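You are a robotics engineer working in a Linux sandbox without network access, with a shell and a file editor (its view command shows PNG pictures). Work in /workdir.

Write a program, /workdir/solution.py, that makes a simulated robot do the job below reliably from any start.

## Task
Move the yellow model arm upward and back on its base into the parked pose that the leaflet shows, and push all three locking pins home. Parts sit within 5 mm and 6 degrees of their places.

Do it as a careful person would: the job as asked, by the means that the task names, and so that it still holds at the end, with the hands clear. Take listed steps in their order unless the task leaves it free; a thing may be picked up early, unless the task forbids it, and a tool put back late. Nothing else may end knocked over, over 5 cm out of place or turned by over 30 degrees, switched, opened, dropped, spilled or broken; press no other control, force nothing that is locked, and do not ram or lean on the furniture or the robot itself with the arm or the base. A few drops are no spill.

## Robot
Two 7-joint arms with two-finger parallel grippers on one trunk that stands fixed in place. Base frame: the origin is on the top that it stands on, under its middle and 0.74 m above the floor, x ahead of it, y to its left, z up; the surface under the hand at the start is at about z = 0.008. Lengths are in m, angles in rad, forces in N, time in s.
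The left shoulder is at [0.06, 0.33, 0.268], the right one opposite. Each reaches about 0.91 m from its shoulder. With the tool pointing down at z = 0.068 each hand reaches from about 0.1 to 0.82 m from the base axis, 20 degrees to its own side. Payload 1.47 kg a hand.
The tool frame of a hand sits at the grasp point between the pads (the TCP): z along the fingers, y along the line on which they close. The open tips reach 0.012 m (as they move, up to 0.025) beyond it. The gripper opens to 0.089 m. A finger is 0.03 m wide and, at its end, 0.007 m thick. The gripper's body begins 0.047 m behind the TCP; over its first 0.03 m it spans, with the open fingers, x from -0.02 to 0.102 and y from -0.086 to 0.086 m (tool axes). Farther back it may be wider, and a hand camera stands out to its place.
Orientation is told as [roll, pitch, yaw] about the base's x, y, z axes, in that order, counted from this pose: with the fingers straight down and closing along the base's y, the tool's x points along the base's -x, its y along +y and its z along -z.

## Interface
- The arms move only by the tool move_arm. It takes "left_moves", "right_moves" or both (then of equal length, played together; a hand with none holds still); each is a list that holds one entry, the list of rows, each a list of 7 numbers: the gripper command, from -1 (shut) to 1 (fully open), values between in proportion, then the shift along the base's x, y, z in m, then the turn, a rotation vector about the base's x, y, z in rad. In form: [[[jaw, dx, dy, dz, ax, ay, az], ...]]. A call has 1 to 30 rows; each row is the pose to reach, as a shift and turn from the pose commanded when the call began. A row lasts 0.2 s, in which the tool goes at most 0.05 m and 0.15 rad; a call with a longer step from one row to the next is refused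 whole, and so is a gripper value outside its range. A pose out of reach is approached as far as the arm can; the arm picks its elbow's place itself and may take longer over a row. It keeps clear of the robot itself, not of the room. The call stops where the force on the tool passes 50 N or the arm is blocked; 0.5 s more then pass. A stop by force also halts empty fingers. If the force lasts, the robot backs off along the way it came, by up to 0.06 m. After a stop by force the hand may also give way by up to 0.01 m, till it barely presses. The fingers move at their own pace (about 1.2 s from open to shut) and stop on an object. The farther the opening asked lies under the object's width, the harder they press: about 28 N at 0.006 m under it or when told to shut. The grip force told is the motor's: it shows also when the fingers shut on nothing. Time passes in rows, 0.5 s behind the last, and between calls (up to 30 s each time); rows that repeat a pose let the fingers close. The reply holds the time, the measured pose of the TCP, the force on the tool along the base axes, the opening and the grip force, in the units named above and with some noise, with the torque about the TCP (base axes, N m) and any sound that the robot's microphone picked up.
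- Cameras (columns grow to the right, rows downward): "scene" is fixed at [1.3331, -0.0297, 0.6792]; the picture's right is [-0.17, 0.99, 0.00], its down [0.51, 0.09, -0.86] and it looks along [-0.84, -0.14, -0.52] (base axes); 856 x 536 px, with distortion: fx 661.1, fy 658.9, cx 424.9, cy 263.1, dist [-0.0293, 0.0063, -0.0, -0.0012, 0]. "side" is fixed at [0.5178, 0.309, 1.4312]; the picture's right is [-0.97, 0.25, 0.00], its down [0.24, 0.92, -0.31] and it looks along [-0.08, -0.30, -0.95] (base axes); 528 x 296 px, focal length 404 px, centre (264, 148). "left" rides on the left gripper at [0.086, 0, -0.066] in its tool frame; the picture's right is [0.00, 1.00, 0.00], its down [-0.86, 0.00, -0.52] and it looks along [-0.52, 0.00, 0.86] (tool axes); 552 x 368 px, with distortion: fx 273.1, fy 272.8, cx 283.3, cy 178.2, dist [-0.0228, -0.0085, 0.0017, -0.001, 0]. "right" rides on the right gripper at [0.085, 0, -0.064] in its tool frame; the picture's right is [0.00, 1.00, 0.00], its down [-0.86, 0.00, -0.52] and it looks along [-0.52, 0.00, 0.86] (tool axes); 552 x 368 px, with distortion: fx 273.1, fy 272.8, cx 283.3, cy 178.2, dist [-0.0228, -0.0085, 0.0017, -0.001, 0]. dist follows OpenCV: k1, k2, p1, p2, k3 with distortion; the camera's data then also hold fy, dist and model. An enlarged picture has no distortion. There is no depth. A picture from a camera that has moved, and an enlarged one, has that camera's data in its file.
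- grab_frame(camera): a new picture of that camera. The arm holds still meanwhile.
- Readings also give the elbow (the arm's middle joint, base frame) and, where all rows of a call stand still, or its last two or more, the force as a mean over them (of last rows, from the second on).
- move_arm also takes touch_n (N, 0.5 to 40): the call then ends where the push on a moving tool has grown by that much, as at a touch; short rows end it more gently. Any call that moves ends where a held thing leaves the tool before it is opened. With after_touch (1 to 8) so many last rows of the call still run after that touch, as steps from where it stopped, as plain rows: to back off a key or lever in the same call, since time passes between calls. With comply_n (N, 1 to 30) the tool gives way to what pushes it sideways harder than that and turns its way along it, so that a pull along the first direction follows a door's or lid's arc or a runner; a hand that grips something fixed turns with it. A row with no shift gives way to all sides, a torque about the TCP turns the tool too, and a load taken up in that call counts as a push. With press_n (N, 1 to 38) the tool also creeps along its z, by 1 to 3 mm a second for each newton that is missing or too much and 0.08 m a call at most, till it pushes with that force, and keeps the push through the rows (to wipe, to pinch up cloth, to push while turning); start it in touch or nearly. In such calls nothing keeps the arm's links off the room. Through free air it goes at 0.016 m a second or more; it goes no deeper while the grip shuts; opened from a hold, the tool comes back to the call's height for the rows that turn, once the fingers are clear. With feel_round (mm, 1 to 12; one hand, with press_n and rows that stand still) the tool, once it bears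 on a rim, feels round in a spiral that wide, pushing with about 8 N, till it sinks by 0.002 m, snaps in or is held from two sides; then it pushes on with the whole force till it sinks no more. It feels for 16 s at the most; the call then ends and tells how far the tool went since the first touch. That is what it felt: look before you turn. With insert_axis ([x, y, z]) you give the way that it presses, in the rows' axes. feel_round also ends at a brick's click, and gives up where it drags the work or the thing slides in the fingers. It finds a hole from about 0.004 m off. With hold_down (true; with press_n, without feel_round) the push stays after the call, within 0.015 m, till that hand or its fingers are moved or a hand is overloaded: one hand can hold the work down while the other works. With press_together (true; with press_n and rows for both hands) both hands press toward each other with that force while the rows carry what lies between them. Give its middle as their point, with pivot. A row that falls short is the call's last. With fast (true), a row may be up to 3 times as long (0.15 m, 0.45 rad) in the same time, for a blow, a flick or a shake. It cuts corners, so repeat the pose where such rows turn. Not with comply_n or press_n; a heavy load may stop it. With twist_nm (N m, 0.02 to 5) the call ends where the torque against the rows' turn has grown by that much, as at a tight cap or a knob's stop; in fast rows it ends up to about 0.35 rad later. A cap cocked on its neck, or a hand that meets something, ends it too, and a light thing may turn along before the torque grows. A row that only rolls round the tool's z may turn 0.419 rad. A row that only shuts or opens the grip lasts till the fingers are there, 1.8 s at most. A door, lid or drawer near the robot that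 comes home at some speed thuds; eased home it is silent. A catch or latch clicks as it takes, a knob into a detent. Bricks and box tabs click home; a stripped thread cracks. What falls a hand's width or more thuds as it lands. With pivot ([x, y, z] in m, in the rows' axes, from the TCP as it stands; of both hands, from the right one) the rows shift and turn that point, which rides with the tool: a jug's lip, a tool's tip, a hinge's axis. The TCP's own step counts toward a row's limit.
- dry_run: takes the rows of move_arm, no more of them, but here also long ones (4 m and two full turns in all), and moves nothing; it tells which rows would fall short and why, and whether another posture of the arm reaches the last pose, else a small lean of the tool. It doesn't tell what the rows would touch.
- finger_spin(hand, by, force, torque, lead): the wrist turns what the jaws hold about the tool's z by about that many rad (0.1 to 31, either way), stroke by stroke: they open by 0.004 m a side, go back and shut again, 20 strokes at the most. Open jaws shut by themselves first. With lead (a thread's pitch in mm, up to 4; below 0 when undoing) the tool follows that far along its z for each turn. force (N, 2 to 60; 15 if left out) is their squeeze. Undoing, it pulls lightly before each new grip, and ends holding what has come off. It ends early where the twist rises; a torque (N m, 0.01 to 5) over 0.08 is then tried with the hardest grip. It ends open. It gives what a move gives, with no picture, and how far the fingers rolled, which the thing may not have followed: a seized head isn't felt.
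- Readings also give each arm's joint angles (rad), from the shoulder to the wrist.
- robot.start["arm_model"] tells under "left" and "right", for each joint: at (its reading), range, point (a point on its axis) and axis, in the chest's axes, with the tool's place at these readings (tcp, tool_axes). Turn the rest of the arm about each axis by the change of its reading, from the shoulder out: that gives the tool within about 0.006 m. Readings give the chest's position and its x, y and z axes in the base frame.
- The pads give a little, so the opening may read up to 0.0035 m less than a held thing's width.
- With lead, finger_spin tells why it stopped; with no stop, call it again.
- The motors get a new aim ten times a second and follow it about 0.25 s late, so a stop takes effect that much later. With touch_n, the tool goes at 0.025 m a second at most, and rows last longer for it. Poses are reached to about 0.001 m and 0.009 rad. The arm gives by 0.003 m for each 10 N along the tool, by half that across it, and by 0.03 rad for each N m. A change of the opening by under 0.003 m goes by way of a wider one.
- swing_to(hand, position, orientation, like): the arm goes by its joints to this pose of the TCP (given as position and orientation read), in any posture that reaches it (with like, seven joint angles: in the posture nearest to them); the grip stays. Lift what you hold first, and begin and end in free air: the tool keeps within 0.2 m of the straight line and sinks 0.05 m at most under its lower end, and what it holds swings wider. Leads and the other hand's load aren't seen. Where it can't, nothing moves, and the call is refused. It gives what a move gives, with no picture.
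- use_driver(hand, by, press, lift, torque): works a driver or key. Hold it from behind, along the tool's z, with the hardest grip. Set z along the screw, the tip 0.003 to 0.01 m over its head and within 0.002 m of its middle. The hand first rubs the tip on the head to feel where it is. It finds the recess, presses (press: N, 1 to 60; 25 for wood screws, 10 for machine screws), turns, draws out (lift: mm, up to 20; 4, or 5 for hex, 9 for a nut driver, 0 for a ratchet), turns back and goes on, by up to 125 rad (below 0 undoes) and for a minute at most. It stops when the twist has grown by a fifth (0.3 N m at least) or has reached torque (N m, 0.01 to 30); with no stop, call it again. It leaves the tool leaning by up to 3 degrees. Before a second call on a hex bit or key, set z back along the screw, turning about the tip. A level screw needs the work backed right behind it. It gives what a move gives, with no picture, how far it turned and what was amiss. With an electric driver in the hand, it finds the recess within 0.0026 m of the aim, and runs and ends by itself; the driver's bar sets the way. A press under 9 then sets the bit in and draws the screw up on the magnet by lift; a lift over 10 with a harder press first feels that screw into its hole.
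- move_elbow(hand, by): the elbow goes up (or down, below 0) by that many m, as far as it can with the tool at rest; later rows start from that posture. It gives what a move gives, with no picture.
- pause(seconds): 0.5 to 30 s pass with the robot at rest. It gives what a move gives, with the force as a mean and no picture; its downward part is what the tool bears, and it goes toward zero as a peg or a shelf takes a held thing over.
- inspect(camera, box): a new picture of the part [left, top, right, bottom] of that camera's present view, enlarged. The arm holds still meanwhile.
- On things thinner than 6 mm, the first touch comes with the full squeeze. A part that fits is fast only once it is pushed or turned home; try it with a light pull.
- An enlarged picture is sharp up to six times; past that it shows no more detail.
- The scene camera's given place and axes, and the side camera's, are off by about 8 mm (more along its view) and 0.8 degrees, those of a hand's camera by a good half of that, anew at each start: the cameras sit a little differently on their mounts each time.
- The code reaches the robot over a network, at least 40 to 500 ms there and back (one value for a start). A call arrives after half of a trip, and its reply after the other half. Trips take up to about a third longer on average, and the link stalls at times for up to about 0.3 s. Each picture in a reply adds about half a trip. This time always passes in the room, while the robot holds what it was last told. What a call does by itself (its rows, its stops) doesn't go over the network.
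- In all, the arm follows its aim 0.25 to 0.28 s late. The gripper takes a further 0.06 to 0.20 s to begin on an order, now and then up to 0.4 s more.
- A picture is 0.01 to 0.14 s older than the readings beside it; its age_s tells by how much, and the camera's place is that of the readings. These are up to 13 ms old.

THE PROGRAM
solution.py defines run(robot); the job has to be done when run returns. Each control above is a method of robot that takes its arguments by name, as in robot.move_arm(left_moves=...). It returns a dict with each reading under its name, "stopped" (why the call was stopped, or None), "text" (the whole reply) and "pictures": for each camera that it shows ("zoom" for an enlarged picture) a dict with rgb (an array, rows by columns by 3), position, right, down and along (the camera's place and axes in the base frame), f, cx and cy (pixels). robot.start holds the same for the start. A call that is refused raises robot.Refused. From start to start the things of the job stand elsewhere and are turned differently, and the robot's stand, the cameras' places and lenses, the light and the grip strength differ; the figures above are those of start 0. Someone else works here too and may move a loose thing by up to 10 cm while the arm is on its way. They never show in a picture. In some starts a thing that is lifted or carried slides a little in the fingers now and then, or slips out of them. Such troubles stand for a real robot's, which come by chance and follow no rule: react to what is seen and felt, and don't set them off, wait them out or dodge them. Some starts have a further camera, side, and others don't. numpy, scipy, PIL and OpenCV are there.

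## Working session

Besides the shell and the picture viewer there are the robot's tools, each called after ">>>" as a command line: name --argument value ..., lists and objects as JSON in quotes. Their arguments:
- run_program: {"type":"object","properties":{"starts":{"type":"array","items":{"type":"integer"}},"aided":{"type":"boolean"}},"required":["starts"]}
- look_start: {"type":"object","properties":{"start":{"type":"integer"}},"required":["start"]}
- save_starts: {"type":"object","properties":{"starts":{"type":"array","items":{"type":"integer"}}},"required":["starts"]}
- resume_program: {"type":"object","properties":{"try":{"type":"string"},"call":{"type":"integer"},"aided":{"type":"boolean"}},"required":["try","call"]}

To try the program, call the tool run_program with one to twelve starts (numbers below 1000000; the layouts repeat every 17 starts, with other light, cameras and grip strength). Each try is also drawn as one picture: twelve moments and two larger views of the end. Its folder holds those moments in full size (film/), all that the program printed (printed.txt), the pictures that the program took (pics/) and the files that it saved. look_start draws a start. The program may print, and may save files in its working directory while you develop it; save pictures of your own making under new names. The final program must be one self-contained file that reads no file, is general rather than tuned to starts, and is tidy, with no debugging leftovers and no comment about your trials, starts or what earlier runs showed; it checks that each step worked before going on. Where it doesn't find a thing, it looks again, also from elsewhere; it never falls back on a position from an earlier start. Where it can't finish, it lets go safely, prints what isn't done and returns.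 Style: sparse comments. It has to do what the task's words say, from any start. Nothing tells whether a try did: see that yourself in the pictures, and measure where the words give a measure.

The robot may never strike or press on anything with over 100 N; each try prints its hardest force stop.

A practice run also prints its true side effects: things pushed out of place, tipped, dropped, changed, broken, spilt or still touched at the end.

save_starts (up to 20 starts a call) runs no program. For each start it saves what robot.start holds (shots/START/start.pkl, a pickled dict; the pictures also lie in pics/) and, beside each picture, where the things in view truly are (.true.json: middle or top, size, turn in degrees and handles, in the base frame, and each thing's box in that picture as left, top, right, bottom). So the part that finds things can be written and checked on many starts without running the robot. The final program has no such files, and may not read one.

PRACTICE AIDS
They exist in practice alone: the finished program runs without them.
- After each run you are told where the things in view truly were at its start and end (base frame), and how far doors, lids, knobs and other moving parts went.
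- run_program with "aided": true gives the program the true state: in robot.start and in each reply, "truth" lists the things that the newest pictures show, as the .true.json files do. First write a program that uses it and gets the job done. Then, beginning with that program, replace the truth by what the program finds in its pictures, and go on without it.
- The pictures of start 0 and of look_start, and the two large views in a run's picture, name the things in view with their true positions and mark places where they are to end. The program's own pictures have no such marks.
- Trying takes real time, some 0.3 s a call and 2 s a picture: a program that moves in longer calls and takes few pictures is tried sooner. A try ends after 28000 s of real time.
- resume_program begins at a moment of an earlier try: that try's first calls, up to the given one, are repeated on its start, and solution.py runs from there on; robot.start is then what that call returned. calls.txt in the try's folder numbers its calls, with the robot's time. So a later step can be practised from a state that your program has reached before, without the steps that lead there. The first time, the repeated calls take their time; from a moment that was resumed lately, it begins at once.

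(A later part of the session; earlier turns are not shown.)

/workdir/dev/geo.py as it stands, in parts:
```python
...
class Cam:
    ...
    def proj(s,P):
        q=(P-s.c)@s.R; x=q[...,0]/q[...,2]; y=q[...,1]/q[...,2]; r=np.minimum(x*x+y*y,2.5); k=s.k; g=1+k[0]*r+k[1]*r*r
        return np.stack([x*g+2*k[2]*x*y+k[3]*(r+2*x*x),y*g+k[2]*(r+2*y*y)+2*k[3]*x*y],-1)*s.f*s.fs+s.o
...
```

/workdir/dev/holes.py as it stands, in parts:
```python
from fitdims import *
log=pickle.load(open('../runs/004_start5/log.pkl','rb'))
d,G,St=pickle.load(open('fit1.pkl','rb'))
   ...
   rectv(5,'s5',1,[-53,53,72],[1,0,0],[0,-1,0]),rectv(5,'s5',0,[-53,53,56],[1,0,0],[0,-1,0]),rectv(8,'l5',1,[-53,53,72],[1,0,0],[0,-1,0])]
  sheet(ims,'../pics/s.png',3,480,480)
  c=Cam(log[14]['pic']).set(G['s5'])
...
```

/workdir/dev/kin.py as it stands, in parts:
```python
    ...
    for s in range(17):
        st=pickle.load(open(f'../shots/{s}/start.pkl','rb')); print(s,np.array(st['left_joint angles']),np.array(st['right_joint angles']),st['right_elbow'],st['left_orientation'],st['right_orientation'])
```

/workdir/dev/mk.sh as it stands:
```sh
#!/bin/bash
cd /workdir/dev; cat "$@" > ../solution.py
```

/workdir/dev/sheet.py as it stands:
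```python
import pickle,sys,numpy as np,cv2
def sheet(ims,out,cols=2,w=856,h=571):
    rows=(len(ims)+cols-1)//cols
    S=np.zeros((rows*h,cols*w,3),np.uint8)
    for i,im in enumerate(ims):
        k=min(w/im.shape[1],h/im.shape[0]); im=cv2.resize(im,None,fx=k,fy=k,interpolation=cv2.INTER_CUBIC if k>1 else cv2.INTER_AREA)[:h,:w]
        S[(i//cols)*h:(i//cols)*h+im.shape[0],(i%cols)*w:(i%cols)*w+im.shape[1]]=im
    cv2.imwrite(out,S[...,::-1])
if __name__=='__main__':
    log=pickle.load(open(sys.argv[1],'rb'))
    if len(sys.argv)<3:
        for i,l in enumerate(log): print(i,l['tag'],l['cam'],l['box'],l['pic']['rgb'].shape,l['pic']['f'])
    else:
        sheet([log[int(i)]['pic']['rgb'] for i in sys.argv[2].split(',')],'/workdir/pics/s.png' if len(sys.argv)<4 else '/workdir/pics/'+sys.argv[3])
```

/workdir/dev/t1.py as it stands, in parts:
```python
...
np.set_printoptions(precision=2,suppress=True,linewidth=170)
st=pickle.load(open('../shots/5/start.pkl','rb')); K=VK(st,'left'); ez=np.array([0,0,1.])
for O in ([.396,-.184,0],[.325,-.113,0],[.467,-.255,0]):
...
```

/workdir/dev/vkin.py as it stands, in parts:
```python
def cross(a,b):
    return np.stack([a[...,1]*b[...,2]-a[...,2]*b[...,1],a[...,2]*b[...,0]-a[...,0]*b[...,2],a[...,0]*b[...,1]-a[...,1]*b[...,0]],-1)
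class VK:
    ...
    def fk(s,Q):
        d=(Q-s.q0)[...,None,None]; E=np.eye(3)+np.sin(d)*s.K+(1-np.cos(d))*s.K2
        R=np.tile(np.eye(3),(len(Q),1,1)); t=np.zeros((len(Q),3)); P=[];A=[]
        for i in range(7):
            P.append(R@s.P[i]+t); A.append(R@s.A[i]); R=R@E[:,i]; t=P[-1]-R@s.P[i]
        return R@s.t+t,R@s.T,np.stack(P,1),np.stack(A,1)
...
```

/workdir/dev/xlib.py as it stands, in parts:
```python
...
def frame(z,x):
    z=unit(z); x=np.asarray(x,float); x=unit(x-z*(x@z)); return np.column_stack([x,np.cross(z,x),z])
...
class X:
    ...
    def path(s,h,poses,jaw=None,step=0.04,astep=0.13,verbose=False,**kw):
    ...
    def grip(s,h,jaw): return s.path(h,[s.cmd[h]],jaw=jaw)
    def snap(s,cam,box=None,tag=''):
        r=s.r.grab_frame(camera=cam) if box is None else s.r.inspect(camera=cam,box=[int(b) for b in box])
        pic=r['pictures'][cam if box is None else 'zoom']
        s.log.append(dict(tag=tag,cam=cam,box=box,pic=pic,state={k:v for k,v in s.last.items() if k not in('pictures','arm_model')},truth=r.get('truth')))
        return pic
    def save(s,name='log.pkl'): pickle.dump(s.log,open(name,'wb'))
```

View /workdir/pics/s.png

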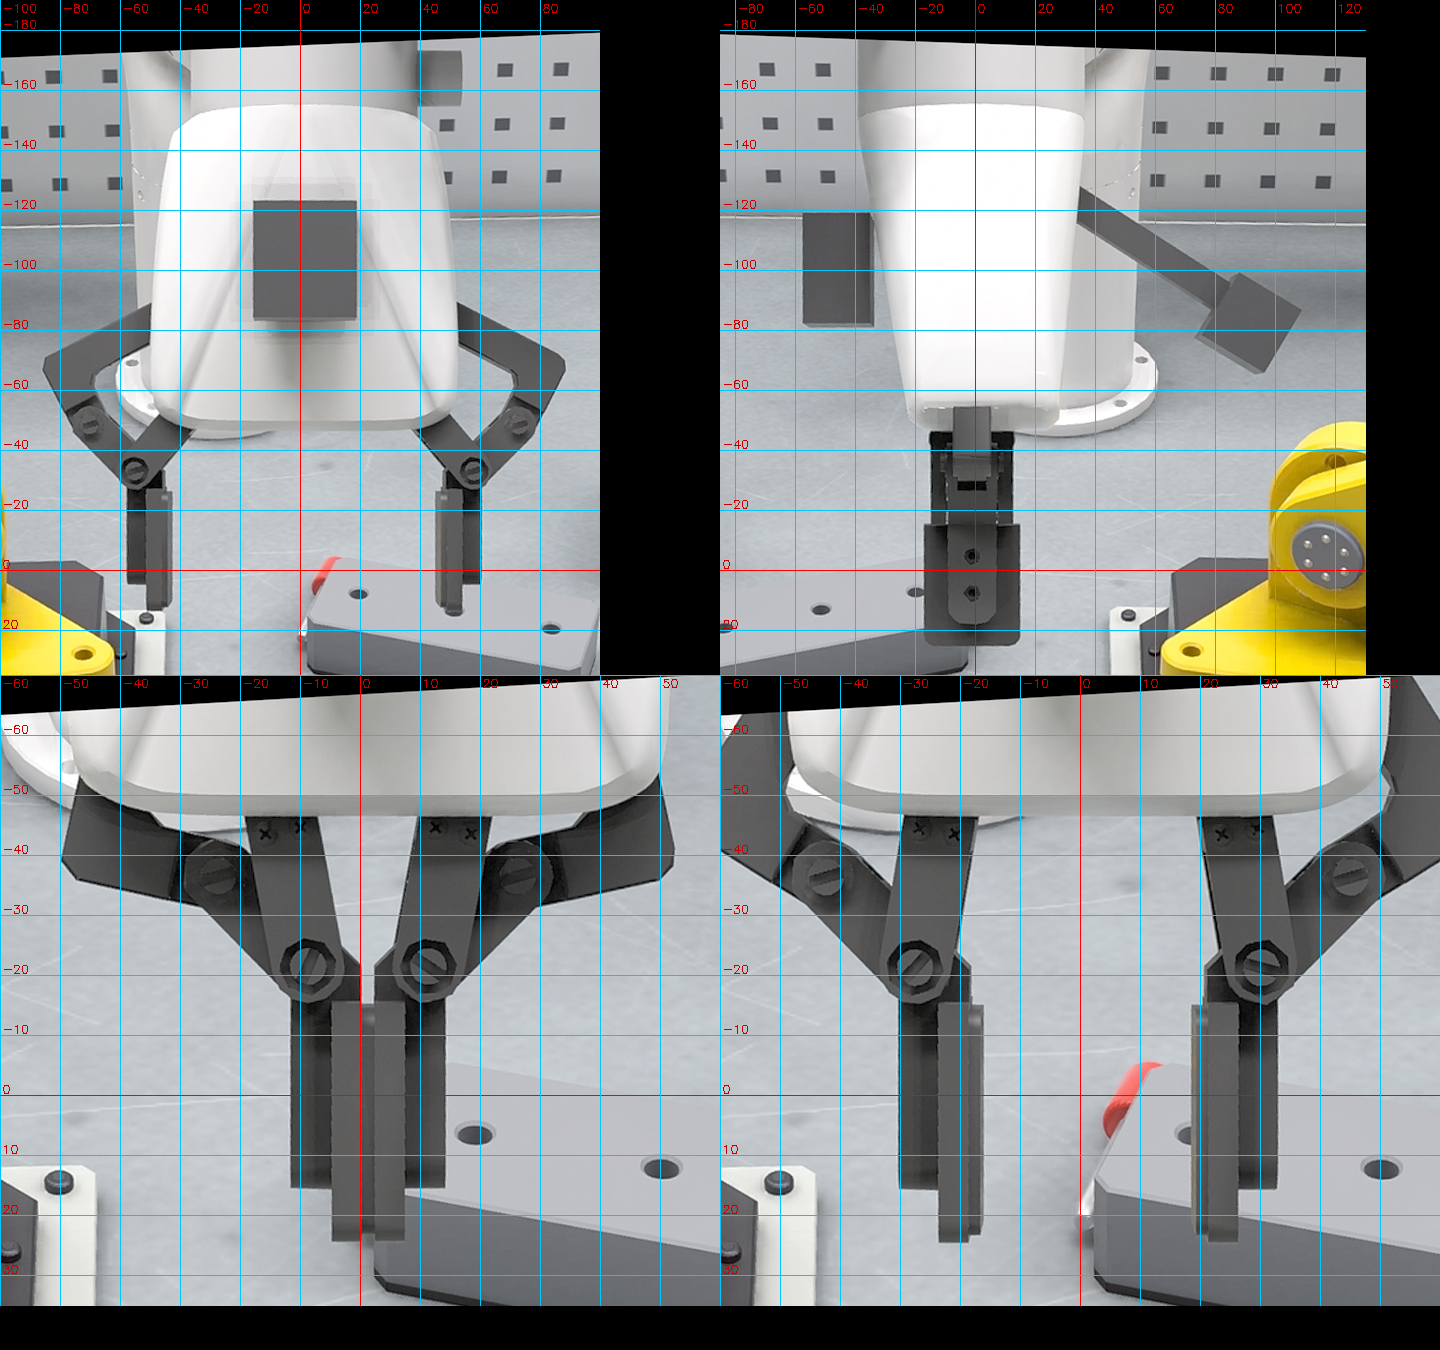

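```bash
cd /workdir/dev; tail -4 ../runs/006_start5/calls.txt; cat > e5.py <<'EOF'
def run(robot):
    print(robot.start.keys())
    x=X(robot); ez=np.array([0,0,1.])
    def sh(tag):
        l=x.last; F=np.array(l['left_ft_force']); T=np.array(l['left_ft_torque']); p,R=x.pose('left'); M=np.array([tx,ty,ez])
        print(tag,'F',(M@F).round(1),'T',(M@T).round(2),'lag',(M@(p-x.cmd['left'][0])*1000).round(1),l['left_width'],[s for s in l['text'].split('\n') if 'ound' in s or 'stop' in s])
    O=np.array([0.3957,-0.1836,0]); a=np.radians(-15); tx=np.array([np.cos(a),np.sin(a),0]); ty=np.cross(ez,tx)
    def link(a): a=np.radians(a); return -np.sin(a)*tx+np.cos(a)*ez, np.cos(a)*tx+np.sin(a)*ez
    def truth(): return {t['name'][6:]:t['now'] for t in robot.grab_frame(camera='scene')['truth'] if 'now' in t}
    S=O+ez*.128; E=S+link(18.2)[0]*.17
    def pose(a,gap=0,out=0):
        u,n=link(a); return E+u*.10-n*(.0167+.010+gap)+ty*(-.022+.024+out),frame(-ty,-u)
    x.path('left',[pose(-80,.008,.09),pose(-80,.008,.06),pose(-80,.008)],step=.02); sh('in')
    for a in (-84,-90,-100,-110,-120,-126,-128,-130,-131,-132,-133,-134):
        x.path('left',[pose(a)]*1,step=.008); sh(f'fore {a}')
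        if a in(-90,-110,-128): print(truth())
        if np.linalg.norm(x.last['left_ft_force'])>13: break
    x.snap('scene',None,'fore')
    x.path('left',[pose(a,.006),pose(a,.006,.07)],step=.02); t=truth(); print(t)
    E=S+link(t['upper arm'])[0]*.17; af=t['upper arm']+t['forearm']; W=E+link(af)[0]*.14
    def pose(a,gap=0,out=0):
        u,n=link(a); return W+u*.054+n*(.0135+.010+gap)+ty*(.004+.024+out),frame(-ty,-u)
    def pose(a,gap=0,out=0):
        u,n=link(a); return W+u*.033+ty*(.004+.024+out),frame(-ty,-u)
    a0=af+t['wrist']
    x.path('left',[pose(a0,0,.05)],jaw=.15); x.path('left',[pose(a0,0,.05),pose(a0)],step=.015); sh('in')
    x.snap('scene',None,'wrist')
    x.grip('left',-.24); sh('grip'); print(truth())
    for a in (-150,-140,-130,-120,-110,-100,-97,-95,-93,-91):
        x.path('left',[pose(a)]*1,step=.008,astep=.08); sh(f'wrist {a}')
        if a in(-140,-100,-95): print(truth())
        if np.linalg.norm(x.last['left_ft_torque'])>.6: break
    x.grip('left',.15); x.path('left',[pose(a,0,.05)],step=.015); t=truth(); print(t)
    x.grip('left',-1)
    def pose(a,gap=0):
        a=np.radians(a-45); ux=np.array([np.cos(a),np.sin(a),0]); uy=np.cross(ez,ux)
        return O+ux*.087+uy*(.024+.024+gap)+ez*.197,frame(-uy*.866-ez*.5,ez) if 0 else frame(-uy,ez)
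    x.path('left',[pose(t['turret'],.02)]); 
    for a in (27,22,15,8,4,2,1,0):
        x.path('left',[pose(a)]*1,step=.006); sh(f'turret {a}')
        if a in(22,4,2,1,0): print(truth())
    x.path('left',[pose(0,.05)]); print(truth())
    x.snap('scene',[180,100,480,430],'end')
    x.save()
EOF
./mk.sh xlib.py vkin.py e5.py
```

```text
48 41.9 s grab_frame
49 42.0 s grab_frame
50 43.4 s move_arm
51 43.4 s grab_frame
```

>>> resume_program --try "runs/006_start5" --call 50 --aided true

```text
start 5: the program ran to its end; ended at 94 s after 58 calls; force stops 0; side effects: none; picture: runs/007_start5/film.png
truly, at the start (base frame, m): locking pin middle [0.193, -0.123, 0.009], turned -65.0 degrees; locking pin middle [0.277, 0.203, 0.009], turned -3.0 degrees; locking pin middle [0.37, 0.019, 0.009], turned -58.0 degrees; model forearm middle [0.538, -0.245, 0.196], turned to -98.0 degrees (shut -148.0, open -60.0); model upper arm middle [0.46, -0.19, 0.172], turned to -55.0 degrees (shut -55.0, open 18.0); model turret middle [0.39, -0.192, 0.1], turned to 28.0 degrees (shut -40.0, open 60.0); model wrist middle [0.593, -0.233, 0.08], turned to -27.0 degrees (shut -50.0, open 35.0); locking pin rack middle [0.177, -0.047, 0.017], turned 116.0 degrees
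truly, at the end (base frame, m): locking pin middle [0.193, -0.123, 0.009], turned -65.0 degrees; locking pin middle [0.277, 0.203, 0.009], turned -3.0 degrees; locking pin middle [0.37, 0.019, 0.009], turned -58.0 degrees; model wrist middle [0.458, -0.23, 0.2], turned to 35.2 degrees (shut -50.0, open 35.0); model upper arm middle [0.388, -0.158, 0.201], turned to 18.3 degrees (shut -55.0, open 18.0); model turret middle [0.387, -0.188, 0.1], turned to 0.1 degrees (shut -40.0, open 60.0); model forearm middle [0.365, -0.176, 0.269], turned to -147.3 degrees (shut -148.0, open -60.0); locking pin rack middle [0.177, -0.047, 0.017], turned 116.0 degrees; leaflet middle [0.668, -0.671, 0.133], turned 116.0 degrees
truly, parts that move: model forearm turns from -148 (shut) to -60 (open) degrees: -98 at the start, -148.3 to -98 on the way, -147.3 at the end; model upper arm turns from -55 (shut) to 18 (open) degrees: -55 at the start, -55 to 18.3 on the way, 18.3 at the end; model turret turns from -40 (shut) to 60 (open) degrees: 28 at the start, 0.1 to 33.1 on the way, 0.1 at the end; model wrist turns from -50 (shut) to 35 (open) degrees: -27 at the start, -27.5 to 35.3 on the way, 35.2 at the end
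  9.9] T [-0.05  0.07  0.1 ] lag [4.1 0.7 7.7] 0.0 []
fore -134 F [ 8.8 -5.5 12.5] T [-0.12  0.07  0.11] lag [5.  0.8 9.1] 0.0 []
{'wrist': -27.5, 'upper arm': 18.3, 'forearm': -148.3, 'turret': 33.1}
in F [-0.6 -0.3  0.9] T [ 0.01 -0.04  0.  ] lag [0.9 0.5 0.4] 0.0515 []
grip F [ 0.3  0.4 -0.6] T [-0.01 -0.04 -0.02] lag [0.5 0.1 0.5] 0.0395 []
{'wrist': -27.0, 'upper arm': 18.3, 'turret': 33.1, 'forearm': -148.1}
wrist -150 F [-0.1  1.3 -0.6] T [-0.06 -0.07  0.  ] lag [0.6 0.5 0.8] 0.0388 []
wrist -140 F [-0.2  1.7 -1.1] T [ 0.02 -0.   -0.03] lag [0.7 0.6 0.7] 0.0388 []
{'wrist': -9.8, 'upper arm': 18.3, 'turret': 32.8, 'forearm': -148.0}
wrist -130 F [ 0.8  0.8 -0.3] T [-0.02  0.03  0.02] lag [0.2 0.6 0.7] 0.0386 []
wrist -120 F [-0.8  3.4  0. ] T [0.01 0.02 0.04] lag [0.2 0.5 0.7] 0.0386 []
wrist -110 F [-0.4  2.6 -0.7] T [ 0.06  0.03 -0.03] lag [0.1 0.2 0.6] 0.0381 []
wrist -100 F [ 1.2  2.4 -2. ] T [0.19 0.02 0.01] lag [0.2 0.2 0.7] 0.0381 []
{'wrist': 30.0, 'upper arm': 18.3, 'turret': 32.5, 'forearm': -148.1}
wrist -97 F [ 2.1  1.3 -1.8] T [ 0.07 -0.02 -0.07] lag [0.  0.2 0.6] 0.0381 []
wrist -95 F [ 0.4  2.4 -1.6] T [0.09 0.01 0.01] lag [0.2 0.3 0.7] 0.0381 []
{'wrist': 34.8, 'upper arm': 18.3, 'turret': 32.4, 'forearm': -148.1}
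wrist -93 F [2.  2.3 0.2] T [0.13 0.32 0.05] lag [0.2 0.1 0.2] 0.0381 []
wrist -91 F [ 2.1  0.7 -0.9] T [0.05 0.45 0.08] lag [1.1 0.  0.8] 0.0383 []
{'wrist': 35.3, 'upper arm': 18.3, 'turret': 32.4, 'forearm': -147.2}
turret 27 F [-1.   2.7  0. ] T [-0.04  0.03 -0.04] lag [0.9 1.6 0.6] 0.0 []
turret 22 F [ 0.3  3.8 -0.1] T [-0.01  0.01  0.06] lag [1.  1.8 0.7] 0.0 []
{'wrist': 35.3, 'upper arm': 18.3, 'turret': 23.8, 'forearm': -147.2}
turret 15 F [-0.   2.8  0.3] T [-0.07  0.01 -0.01] lag [0.6 1.8 0.9] 0.0 []
turret 8 F [-0.5  4.3 -0.1] T [-0.09 -0.01 -0.02] lag [1.1 1.7 1.2] 0.0 []
turret 4 F [ 0.7  3.  -0.6] T [-0.03  0.01  0.02] lag [1.2 1.6 1.3] 0.0 []
{'wrist': 35.3, 'upper arm': 18.3, 'turret': 5.8, 'forearm': -147.2}
turret 2 F [ 1.8  1.7 -0.8] T [-0.01  0.03 -0.03] lag [0.5 0.8 1.1] 0.0 []
{'wrist': 35.2, 'upper arm': 18.3, 'turret': 2.8, 'forearm': -147.3}
turret 1 F [ 0.7 -0.6  0.2] T [-0.02 -0.01  0.01] lag [-1.  -0.8  1. ] 0.0 []
{'wrist': 35.2, 'upper arm': 18.3, 'turret': 0.3, 'forearm': -147.3}
turret 0 F [-0.7 -0.3  0.5] T [-0.03  0.02  0.05] lag [-0.4  0.1  0.5] 0.0 []
{'wrist': 35.2, 'upper arm': 18.3, 'turret': 0.1, 'forearm': -147.3}
{'wrist': 35.2, 'upper arm': 18.3, 'turret': 0.1, 'forearm': -147.3}
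```

```bash
cd /workdir/dev; cut -c1-260 ../runs/007_start5/printed.txt | head -18; tail -4 ../runs/007_start5/calls.txt; python3 sheet.py ../runs/007_start5/log.pkl 0,2
```

```text
dict_keys(['stopped', 'text', 'time_s', 'left_position', 'left_orientation', 'left_ft_force', 'left_ft_torque', 'left_width', 'left_grasp_force', 'left_joint angles', 'left_elbow', 'right_position', 'right_orientation', 'right_ft_force', 'right_ft_torque', 'ri
in F [-0.1  0.1  0.4] T [ 0.03  0.01 -0.02] lag [0.7 0.4 0.1] 0.0 []
fore -84 F [ 1.4 -0.   2. ] T [-0.03 -0.01  0.03] lag [0.4 0.3 1.3] 0.0 []
fore -90 F [0.1 0.9 1.9] T [-0.02 -0.01 -0.02] lag [0.1 0.2 1.1] 0.0 []
{'wrist': -27.3, 'forearm': -109.9, 'upper arm': 18.3, 'turret': 30.0}
fore -100 F [0.2 0.3 1.6] T [-0.03  0.01  0.  ] lag [ 0.  -0.2  1.2] 0.0 []
fore -110 F [ 0.2  0.8 -0.2] T [-0.    0.01 -0.01] lag [-0.2 -0.2  1. ] 0.0 []
{'wrist': -27.4, 'forearm': -130.7, 'upper arm': 18.3, 'turret': 30.0}
fore -120 F [0.1 0.8 1.9] T [-0.02  0.04  0.03] lag [0.3 0.3 1.8] 0.0 []
fore -126 F [0.3 0.6 1.1] T [-0.05  0.02  0.01] lag [0.2 0.5 2. ] 0.0 []
fore -128 F [2.3 1.1 1.1] T [ 0.01  0.   -0.01] lag [0.3 0.3 2.2] 0.0 []
{'wrist': -27.4, 'forearm': -147.3, 'upper arm': 18.3, 'turret': 30.0}
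fore -130 F [ 3.2 -2.   4.8] T [-0.09  0.08  0.04] lag [1.4 0.4 3.8] 0.0 []
fore -131 F [ 5.6 -2.2  5.7] T [-0.08  0.06  0.06] lag [2.3 0.5 5.2] 0.0 []
fore -132 F [ 5.3 -2.6  8. ] T [-0.07  0.13  0.12] lag [3.1 0.4 6.6] 0.0 []
fore -133 F [ 6.3 -3.1  9.9] T [-0.05  0.07  0.1 ] lag [4.1 0.7 7.7] 0.0 []
fore -134 F [ 8.8 -5.5 12.5] T [-0.12  0.07  0.11] lag [5.  0.8 9.1] 0.0 []
{'wrist': -27.5, 'upper arm': 18.3, 'forearm': -148.3, 'turret': 33.1}
105 93.3 s grab_frame
106 94.3 s move_arm
107 94.3 s grab_frame
108 94.4 s inspect
```

View /workdir/pics/s.png

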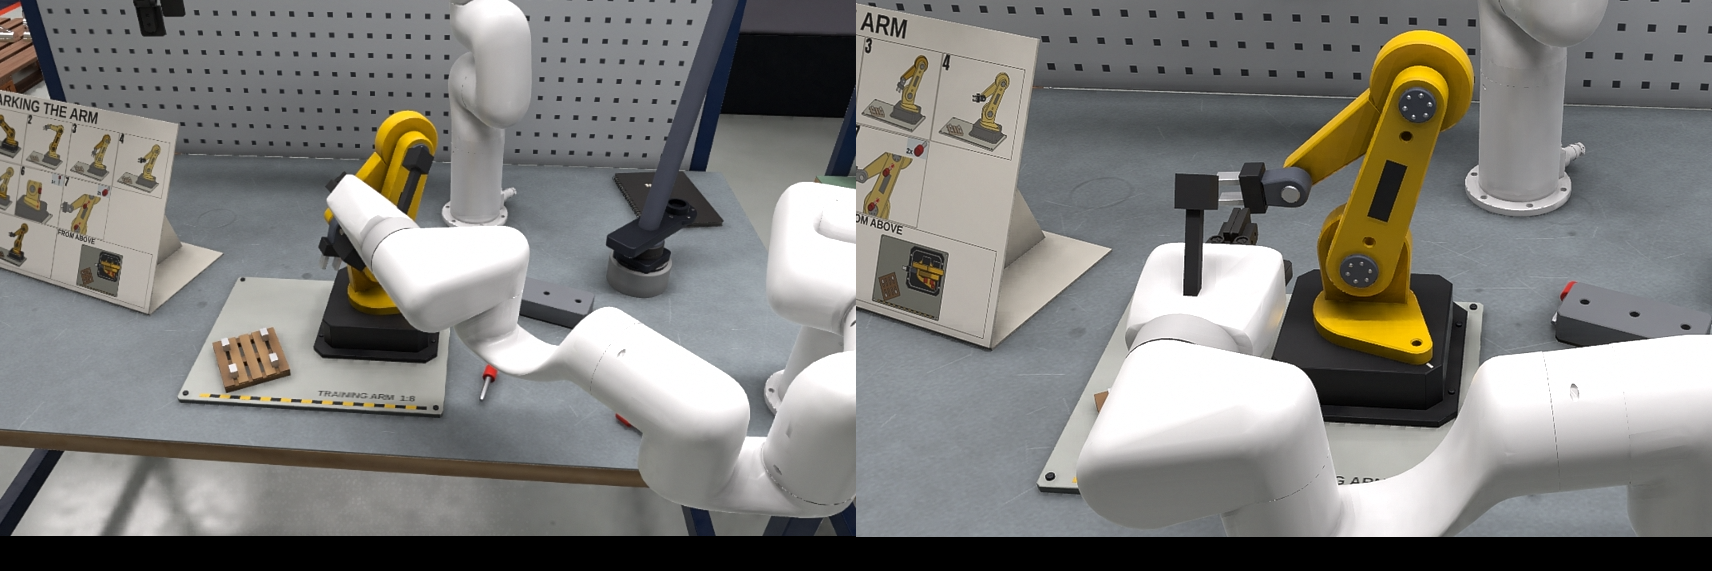

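```bash
cd /workdir/dev; cat > m2.py <<'EOF'
from holes import *
exec(open('xlib.py').read()); exec(open('vkin.py').read())
e=np.array([-2.9,0.8,-12.5,-7.6,-2.7,4.4,0])/1000
def ortho(pic,e,c0,ang,w,h,S,g,gam=1):
    c=Cam(pic).set(e); u=np.array([np.cos(ang),np.sin(ang),0]); v=np.array([u[1],-u[0],0])
    X,Y=np.meshgrid(np.arange(-w,w,1/S),np.arange(-h,h,1/S)); uv=c.proj(np.array(c0)+X[...,None]*u+Y[...,None]*v).astype('f')
    im=cv2.remap(pic['rgb'],uv[...,0],uv[...,1],cv2.INTER_CUBIC)
    for a in np.arange(-.3,.3,g):
        k=int(round((a+w)*S)); cv2.line(im,(k,0),(k,9999),(0,200,255),1); cv2.putText(im,'%d'%round(a*1000),(k+2,12),0,.4,(200,0,0))
        k=int(round((a+h)*S)); cv2.line(im,(0,k),(9999,k),(0,200,255),1); cv2.putText(im,'%d'%round(a*1000),(2,k-2),0,.4,(200,0,0))
    return im
l4=pickle.load(open('../runs/004_start5/log.pkl','rb')); l6=pickle.load(open('../runs/006_start5/log.pkl','rb'))
ims=[ortho(l4[7]['pic'],e,[.277,.203,.009],np.radians(87),.045,.03,9500,.01),ortho(l4[14]['pic'],e,[.177,-.047,.034],np.radians(116),.09,.06,4750,.02)]
st=pickle.load(open('../shots/5/start.pkl','rb'))
def over(l,e,st):
    c=Cam(l['pic']).set(e); im=l['pic']['rgb'].copy()
    for h in('left','right'):
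        K=VK(st,h); p,R,P,A=K.fk(np.array([l['state'][h+'_joint angles']])); P=P[0]; z=R[0][:,2]
        sp=[(P[1]+(P[2]-P[1])*t,.075) for t in(0,.33,.66,1)]+[(P[3],.075)]+[(P[3]+(P[5]-P[3])*t,.065) for t in(.25,.5,.75)]+[(P[5],.075),(P[6]-z*.097,.06),(P[6]-z*.04,.058)]
        for q,r in sp:
            if (q-c.c)@c.R[:,2]>.1: cv2.circle(im,tuple(c.proj(q).astype(int)),int(r*c.f[0]/((q-c.c)@c.R[:,2])),(255,0,0),1,cv2.LINE_AA)
    for q,r in [((0,0,0),.05),((0,0,.1),.03),((-.1,0,.5),.025),((-.05,0,.3),.025),((.06,0,.09),.02),((-.1,0,.09),.02)]:
        q=np.array(q); cv2.circle(im,tuple(c.proj(q).astype(int)),int(r*c.f[0]/((q-c.c)@c.R[:,2])),(0,255,0),1,cv2.LINE_AA)
    return im
ims+=[over(l4[17],e,st),over(l6[12],e,st)]
for s in (12,14):
    st=pickle.load(open(f'../shots/{s}/start.pkl','rb')); ims.append(over(dict(pic=st['pictures']['scene'],state=st),np.zeros(6),st))
sheet(ims,'../pics/s.png',2,856,560)
EOF
python3 m2.py
```

```text
(no output)
```

View /workdir/pics/s.png

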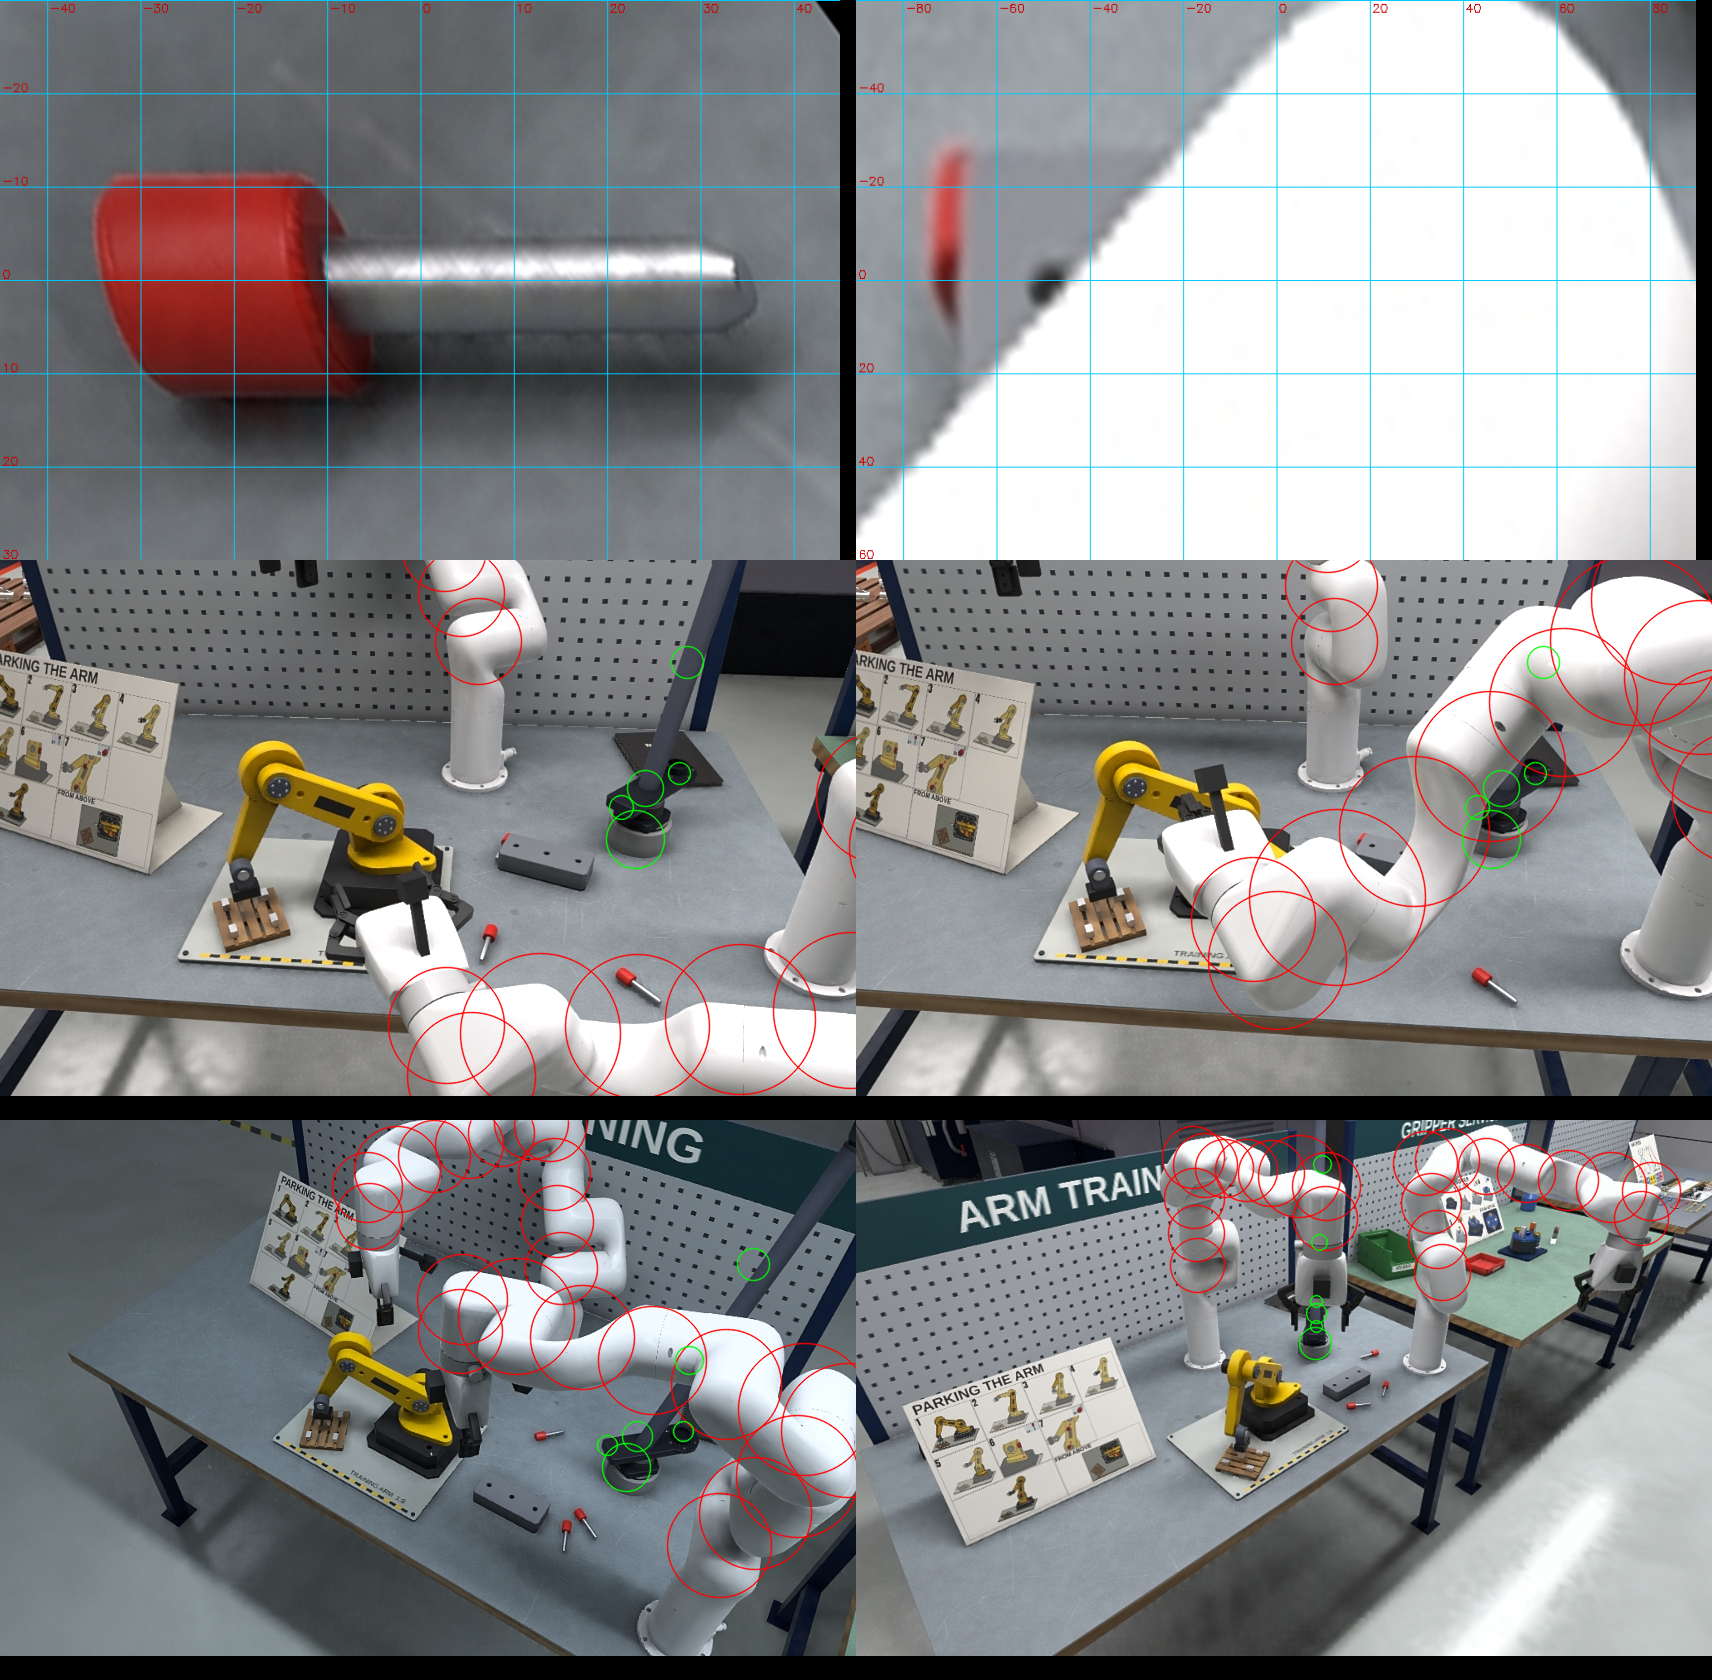

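```bash
cd /workdir; ls; ls dev runs; wc -l dev/*.py; cat dev/mk.sh; cat dev/xlib.py
```

```text
dev
pics
runs
shots
solution.py
start0
summ.py
dev:
e1.py
e2.py
e3.py
e4.py
e5.py
fit1.pkl
fitdims.py
geo.py
he5.npy
holes.py
kin.py
kin_.py
leaf.py
m2.py
mk.sh
sheet.py
t1.py
tri.py
vkin.py
xlib.py

runs:
002_start0
003_start0
004_start5
005_start13
005_start15
005_start7
006_start5
007_start5
   16 dev/e1.py
   33 dev/e2.py
   17 dev/e3.py
   35 dev/e4.py
   44 dev/e5.py
   51 dev/fitdims.py
   98 dev/geo.py
   28 dev/holes.py
   35 dev/kin.py
   22 dev/kin_.py
   23 dev/leaf.py
   28 dev/m2.py
   14 dev/sheet.py
   11 dev/t1.py
   40 dev/tri.py
   36 dev/vkin.py
   50 dev/xlib.py
  581 total
#!/bin/bash
cd /workdir/dev; cat "$@" > ../solution.py
import numpy as np, pickle, time
from scipy.spatial.transform import Rotation as Rot
R0=np.diag([-1.,1,-1])
def unit(v): v=np.asarray(v,float); return v/np.linalg.norm(v)
def rv(v): return Rot.from_rotvec(v).as_matrix()
def logr(R): return Rot.from_matrix(R).as_rotvec()
def rpy2R(o): return Rot.from_euler('xyz',o).as_matrix()@R0
def R2rpy(R): return Rot.from_matrix(R@R0).as_euler('xyz')
def frame(z,x):
    z=unit(z); x=np.asarray(x,float); x=unit(x-z*(x@z)); return np.column_stack([x,np.cross(z,x),z])
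CAMP=np.array([0.086,0,-0.066]); CAMR=np.column_stack([[0,1,0],[-0.856,0,-0.517],[-0.517,0,0.856]])
def campose(eye,target,up):
    a=unit(np.asarray(target)-np.asarray(eye)); d=-np.asarray(up,float); d=unit(d-a*(d@a))
    Rc=np.column_stack([np.cross(d,a),d,a]); R=Rc@np.linalg.inv(CAMR); u,_,vt=np.linalg.svd(R); R=u@vt
    return np.asarray(eye)-R@CAMP,R
class X:
    def __init__(s,robot):
        s.r=robot; s.last=robot.start; s.cmd={}; s.jaw={}; s.log=[]
        for h in('left','right'):
            s.cmd[h]=s.pose(h); s.jaw[h]=1. if s.last[h+'_width']>0.085 else -1.
    def pose(s,h): return np.array(s.last[h+'_position']),rpy2R(s.last[h+'_orientation'])
    def show(s,h,tag=''):
        l=s.last
        print(tag,'t',l['time_s'],h,l[h+'_position'],l[h+'_orientation'],'F',l[h+'_ft_force'],'T',l[h+'_ft_torque'],'w',l[h+'_width'],l[h+'_grasp_force'],'stop',l['stopped'],'q',l[h+'_joint angles'])
    def path(s,h,poses,jaw=None,step=0.04,astep=0.13,verbose=False,**kw):
        if jaw is not None: s.jaw[h]=jaw
        p,R=s.cmd[h]; pts=[]
        for q,Q in poses:
            q=np.asarray(q,float); w=logr(Q@R.T)
            n=max(1,int(np.ceil(max(np.linalg.norm(q-p)/step,np.linalg.norm(w)/astep)-1e-6)))
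            pts+=[(p+(q-p)*k/n,rv(w*k/n)@R) for k in range(1,n+1)]; p,R=q,Q
        while pts:
            part,pts=pts[:30],pts[30:]; p,R=s.cmd[h]
            rows=[[float(s.jaw[h]),*map(float,q-p),*map(float,logr(Q@R.T))] for q,Q in part]
            s.last=s.r.move_arm(**{h+'_moves':[rows]},**kw)
            if verbose: print(s.last['text'])
            s.cmd[h]=part[-1]
            if s.last['stopped'] or kw.get('press_n') or kw.get('comply_n'):
                s.cmd[h]=s.pose(h)
                if s.last['stopped']: print('STOP',s.last['stopped']); return False
        return True
    def go(s,h,p,R=None,**kw):
        return s.path(h,[(p,s.cmd[h][1] if R is None else R)],**kw)
    def grip(s,h,jaw): return s.path(h,[s.cmd[h]],jaw=jaw)
    def snap(s,cam,box=None,tag=''):
        r=s.r.grab_frame(camera=cam) if box is None else s.r.inspect(camera=cam,box=[int(b) for b in box])
        pic=r['pictures'][cam if box is None else 'zoom']
        s.log.append(dict(tag=tag,cam=cam,box=box,pic=pic,state={k:v for k,v in s.last.items() if k not in('pictures','arm_model')},truth=r.get('truth')))
        return pic
    def save(s,name='log.pkl'): pickle.dump(s.log,open(name,'wb'))
```

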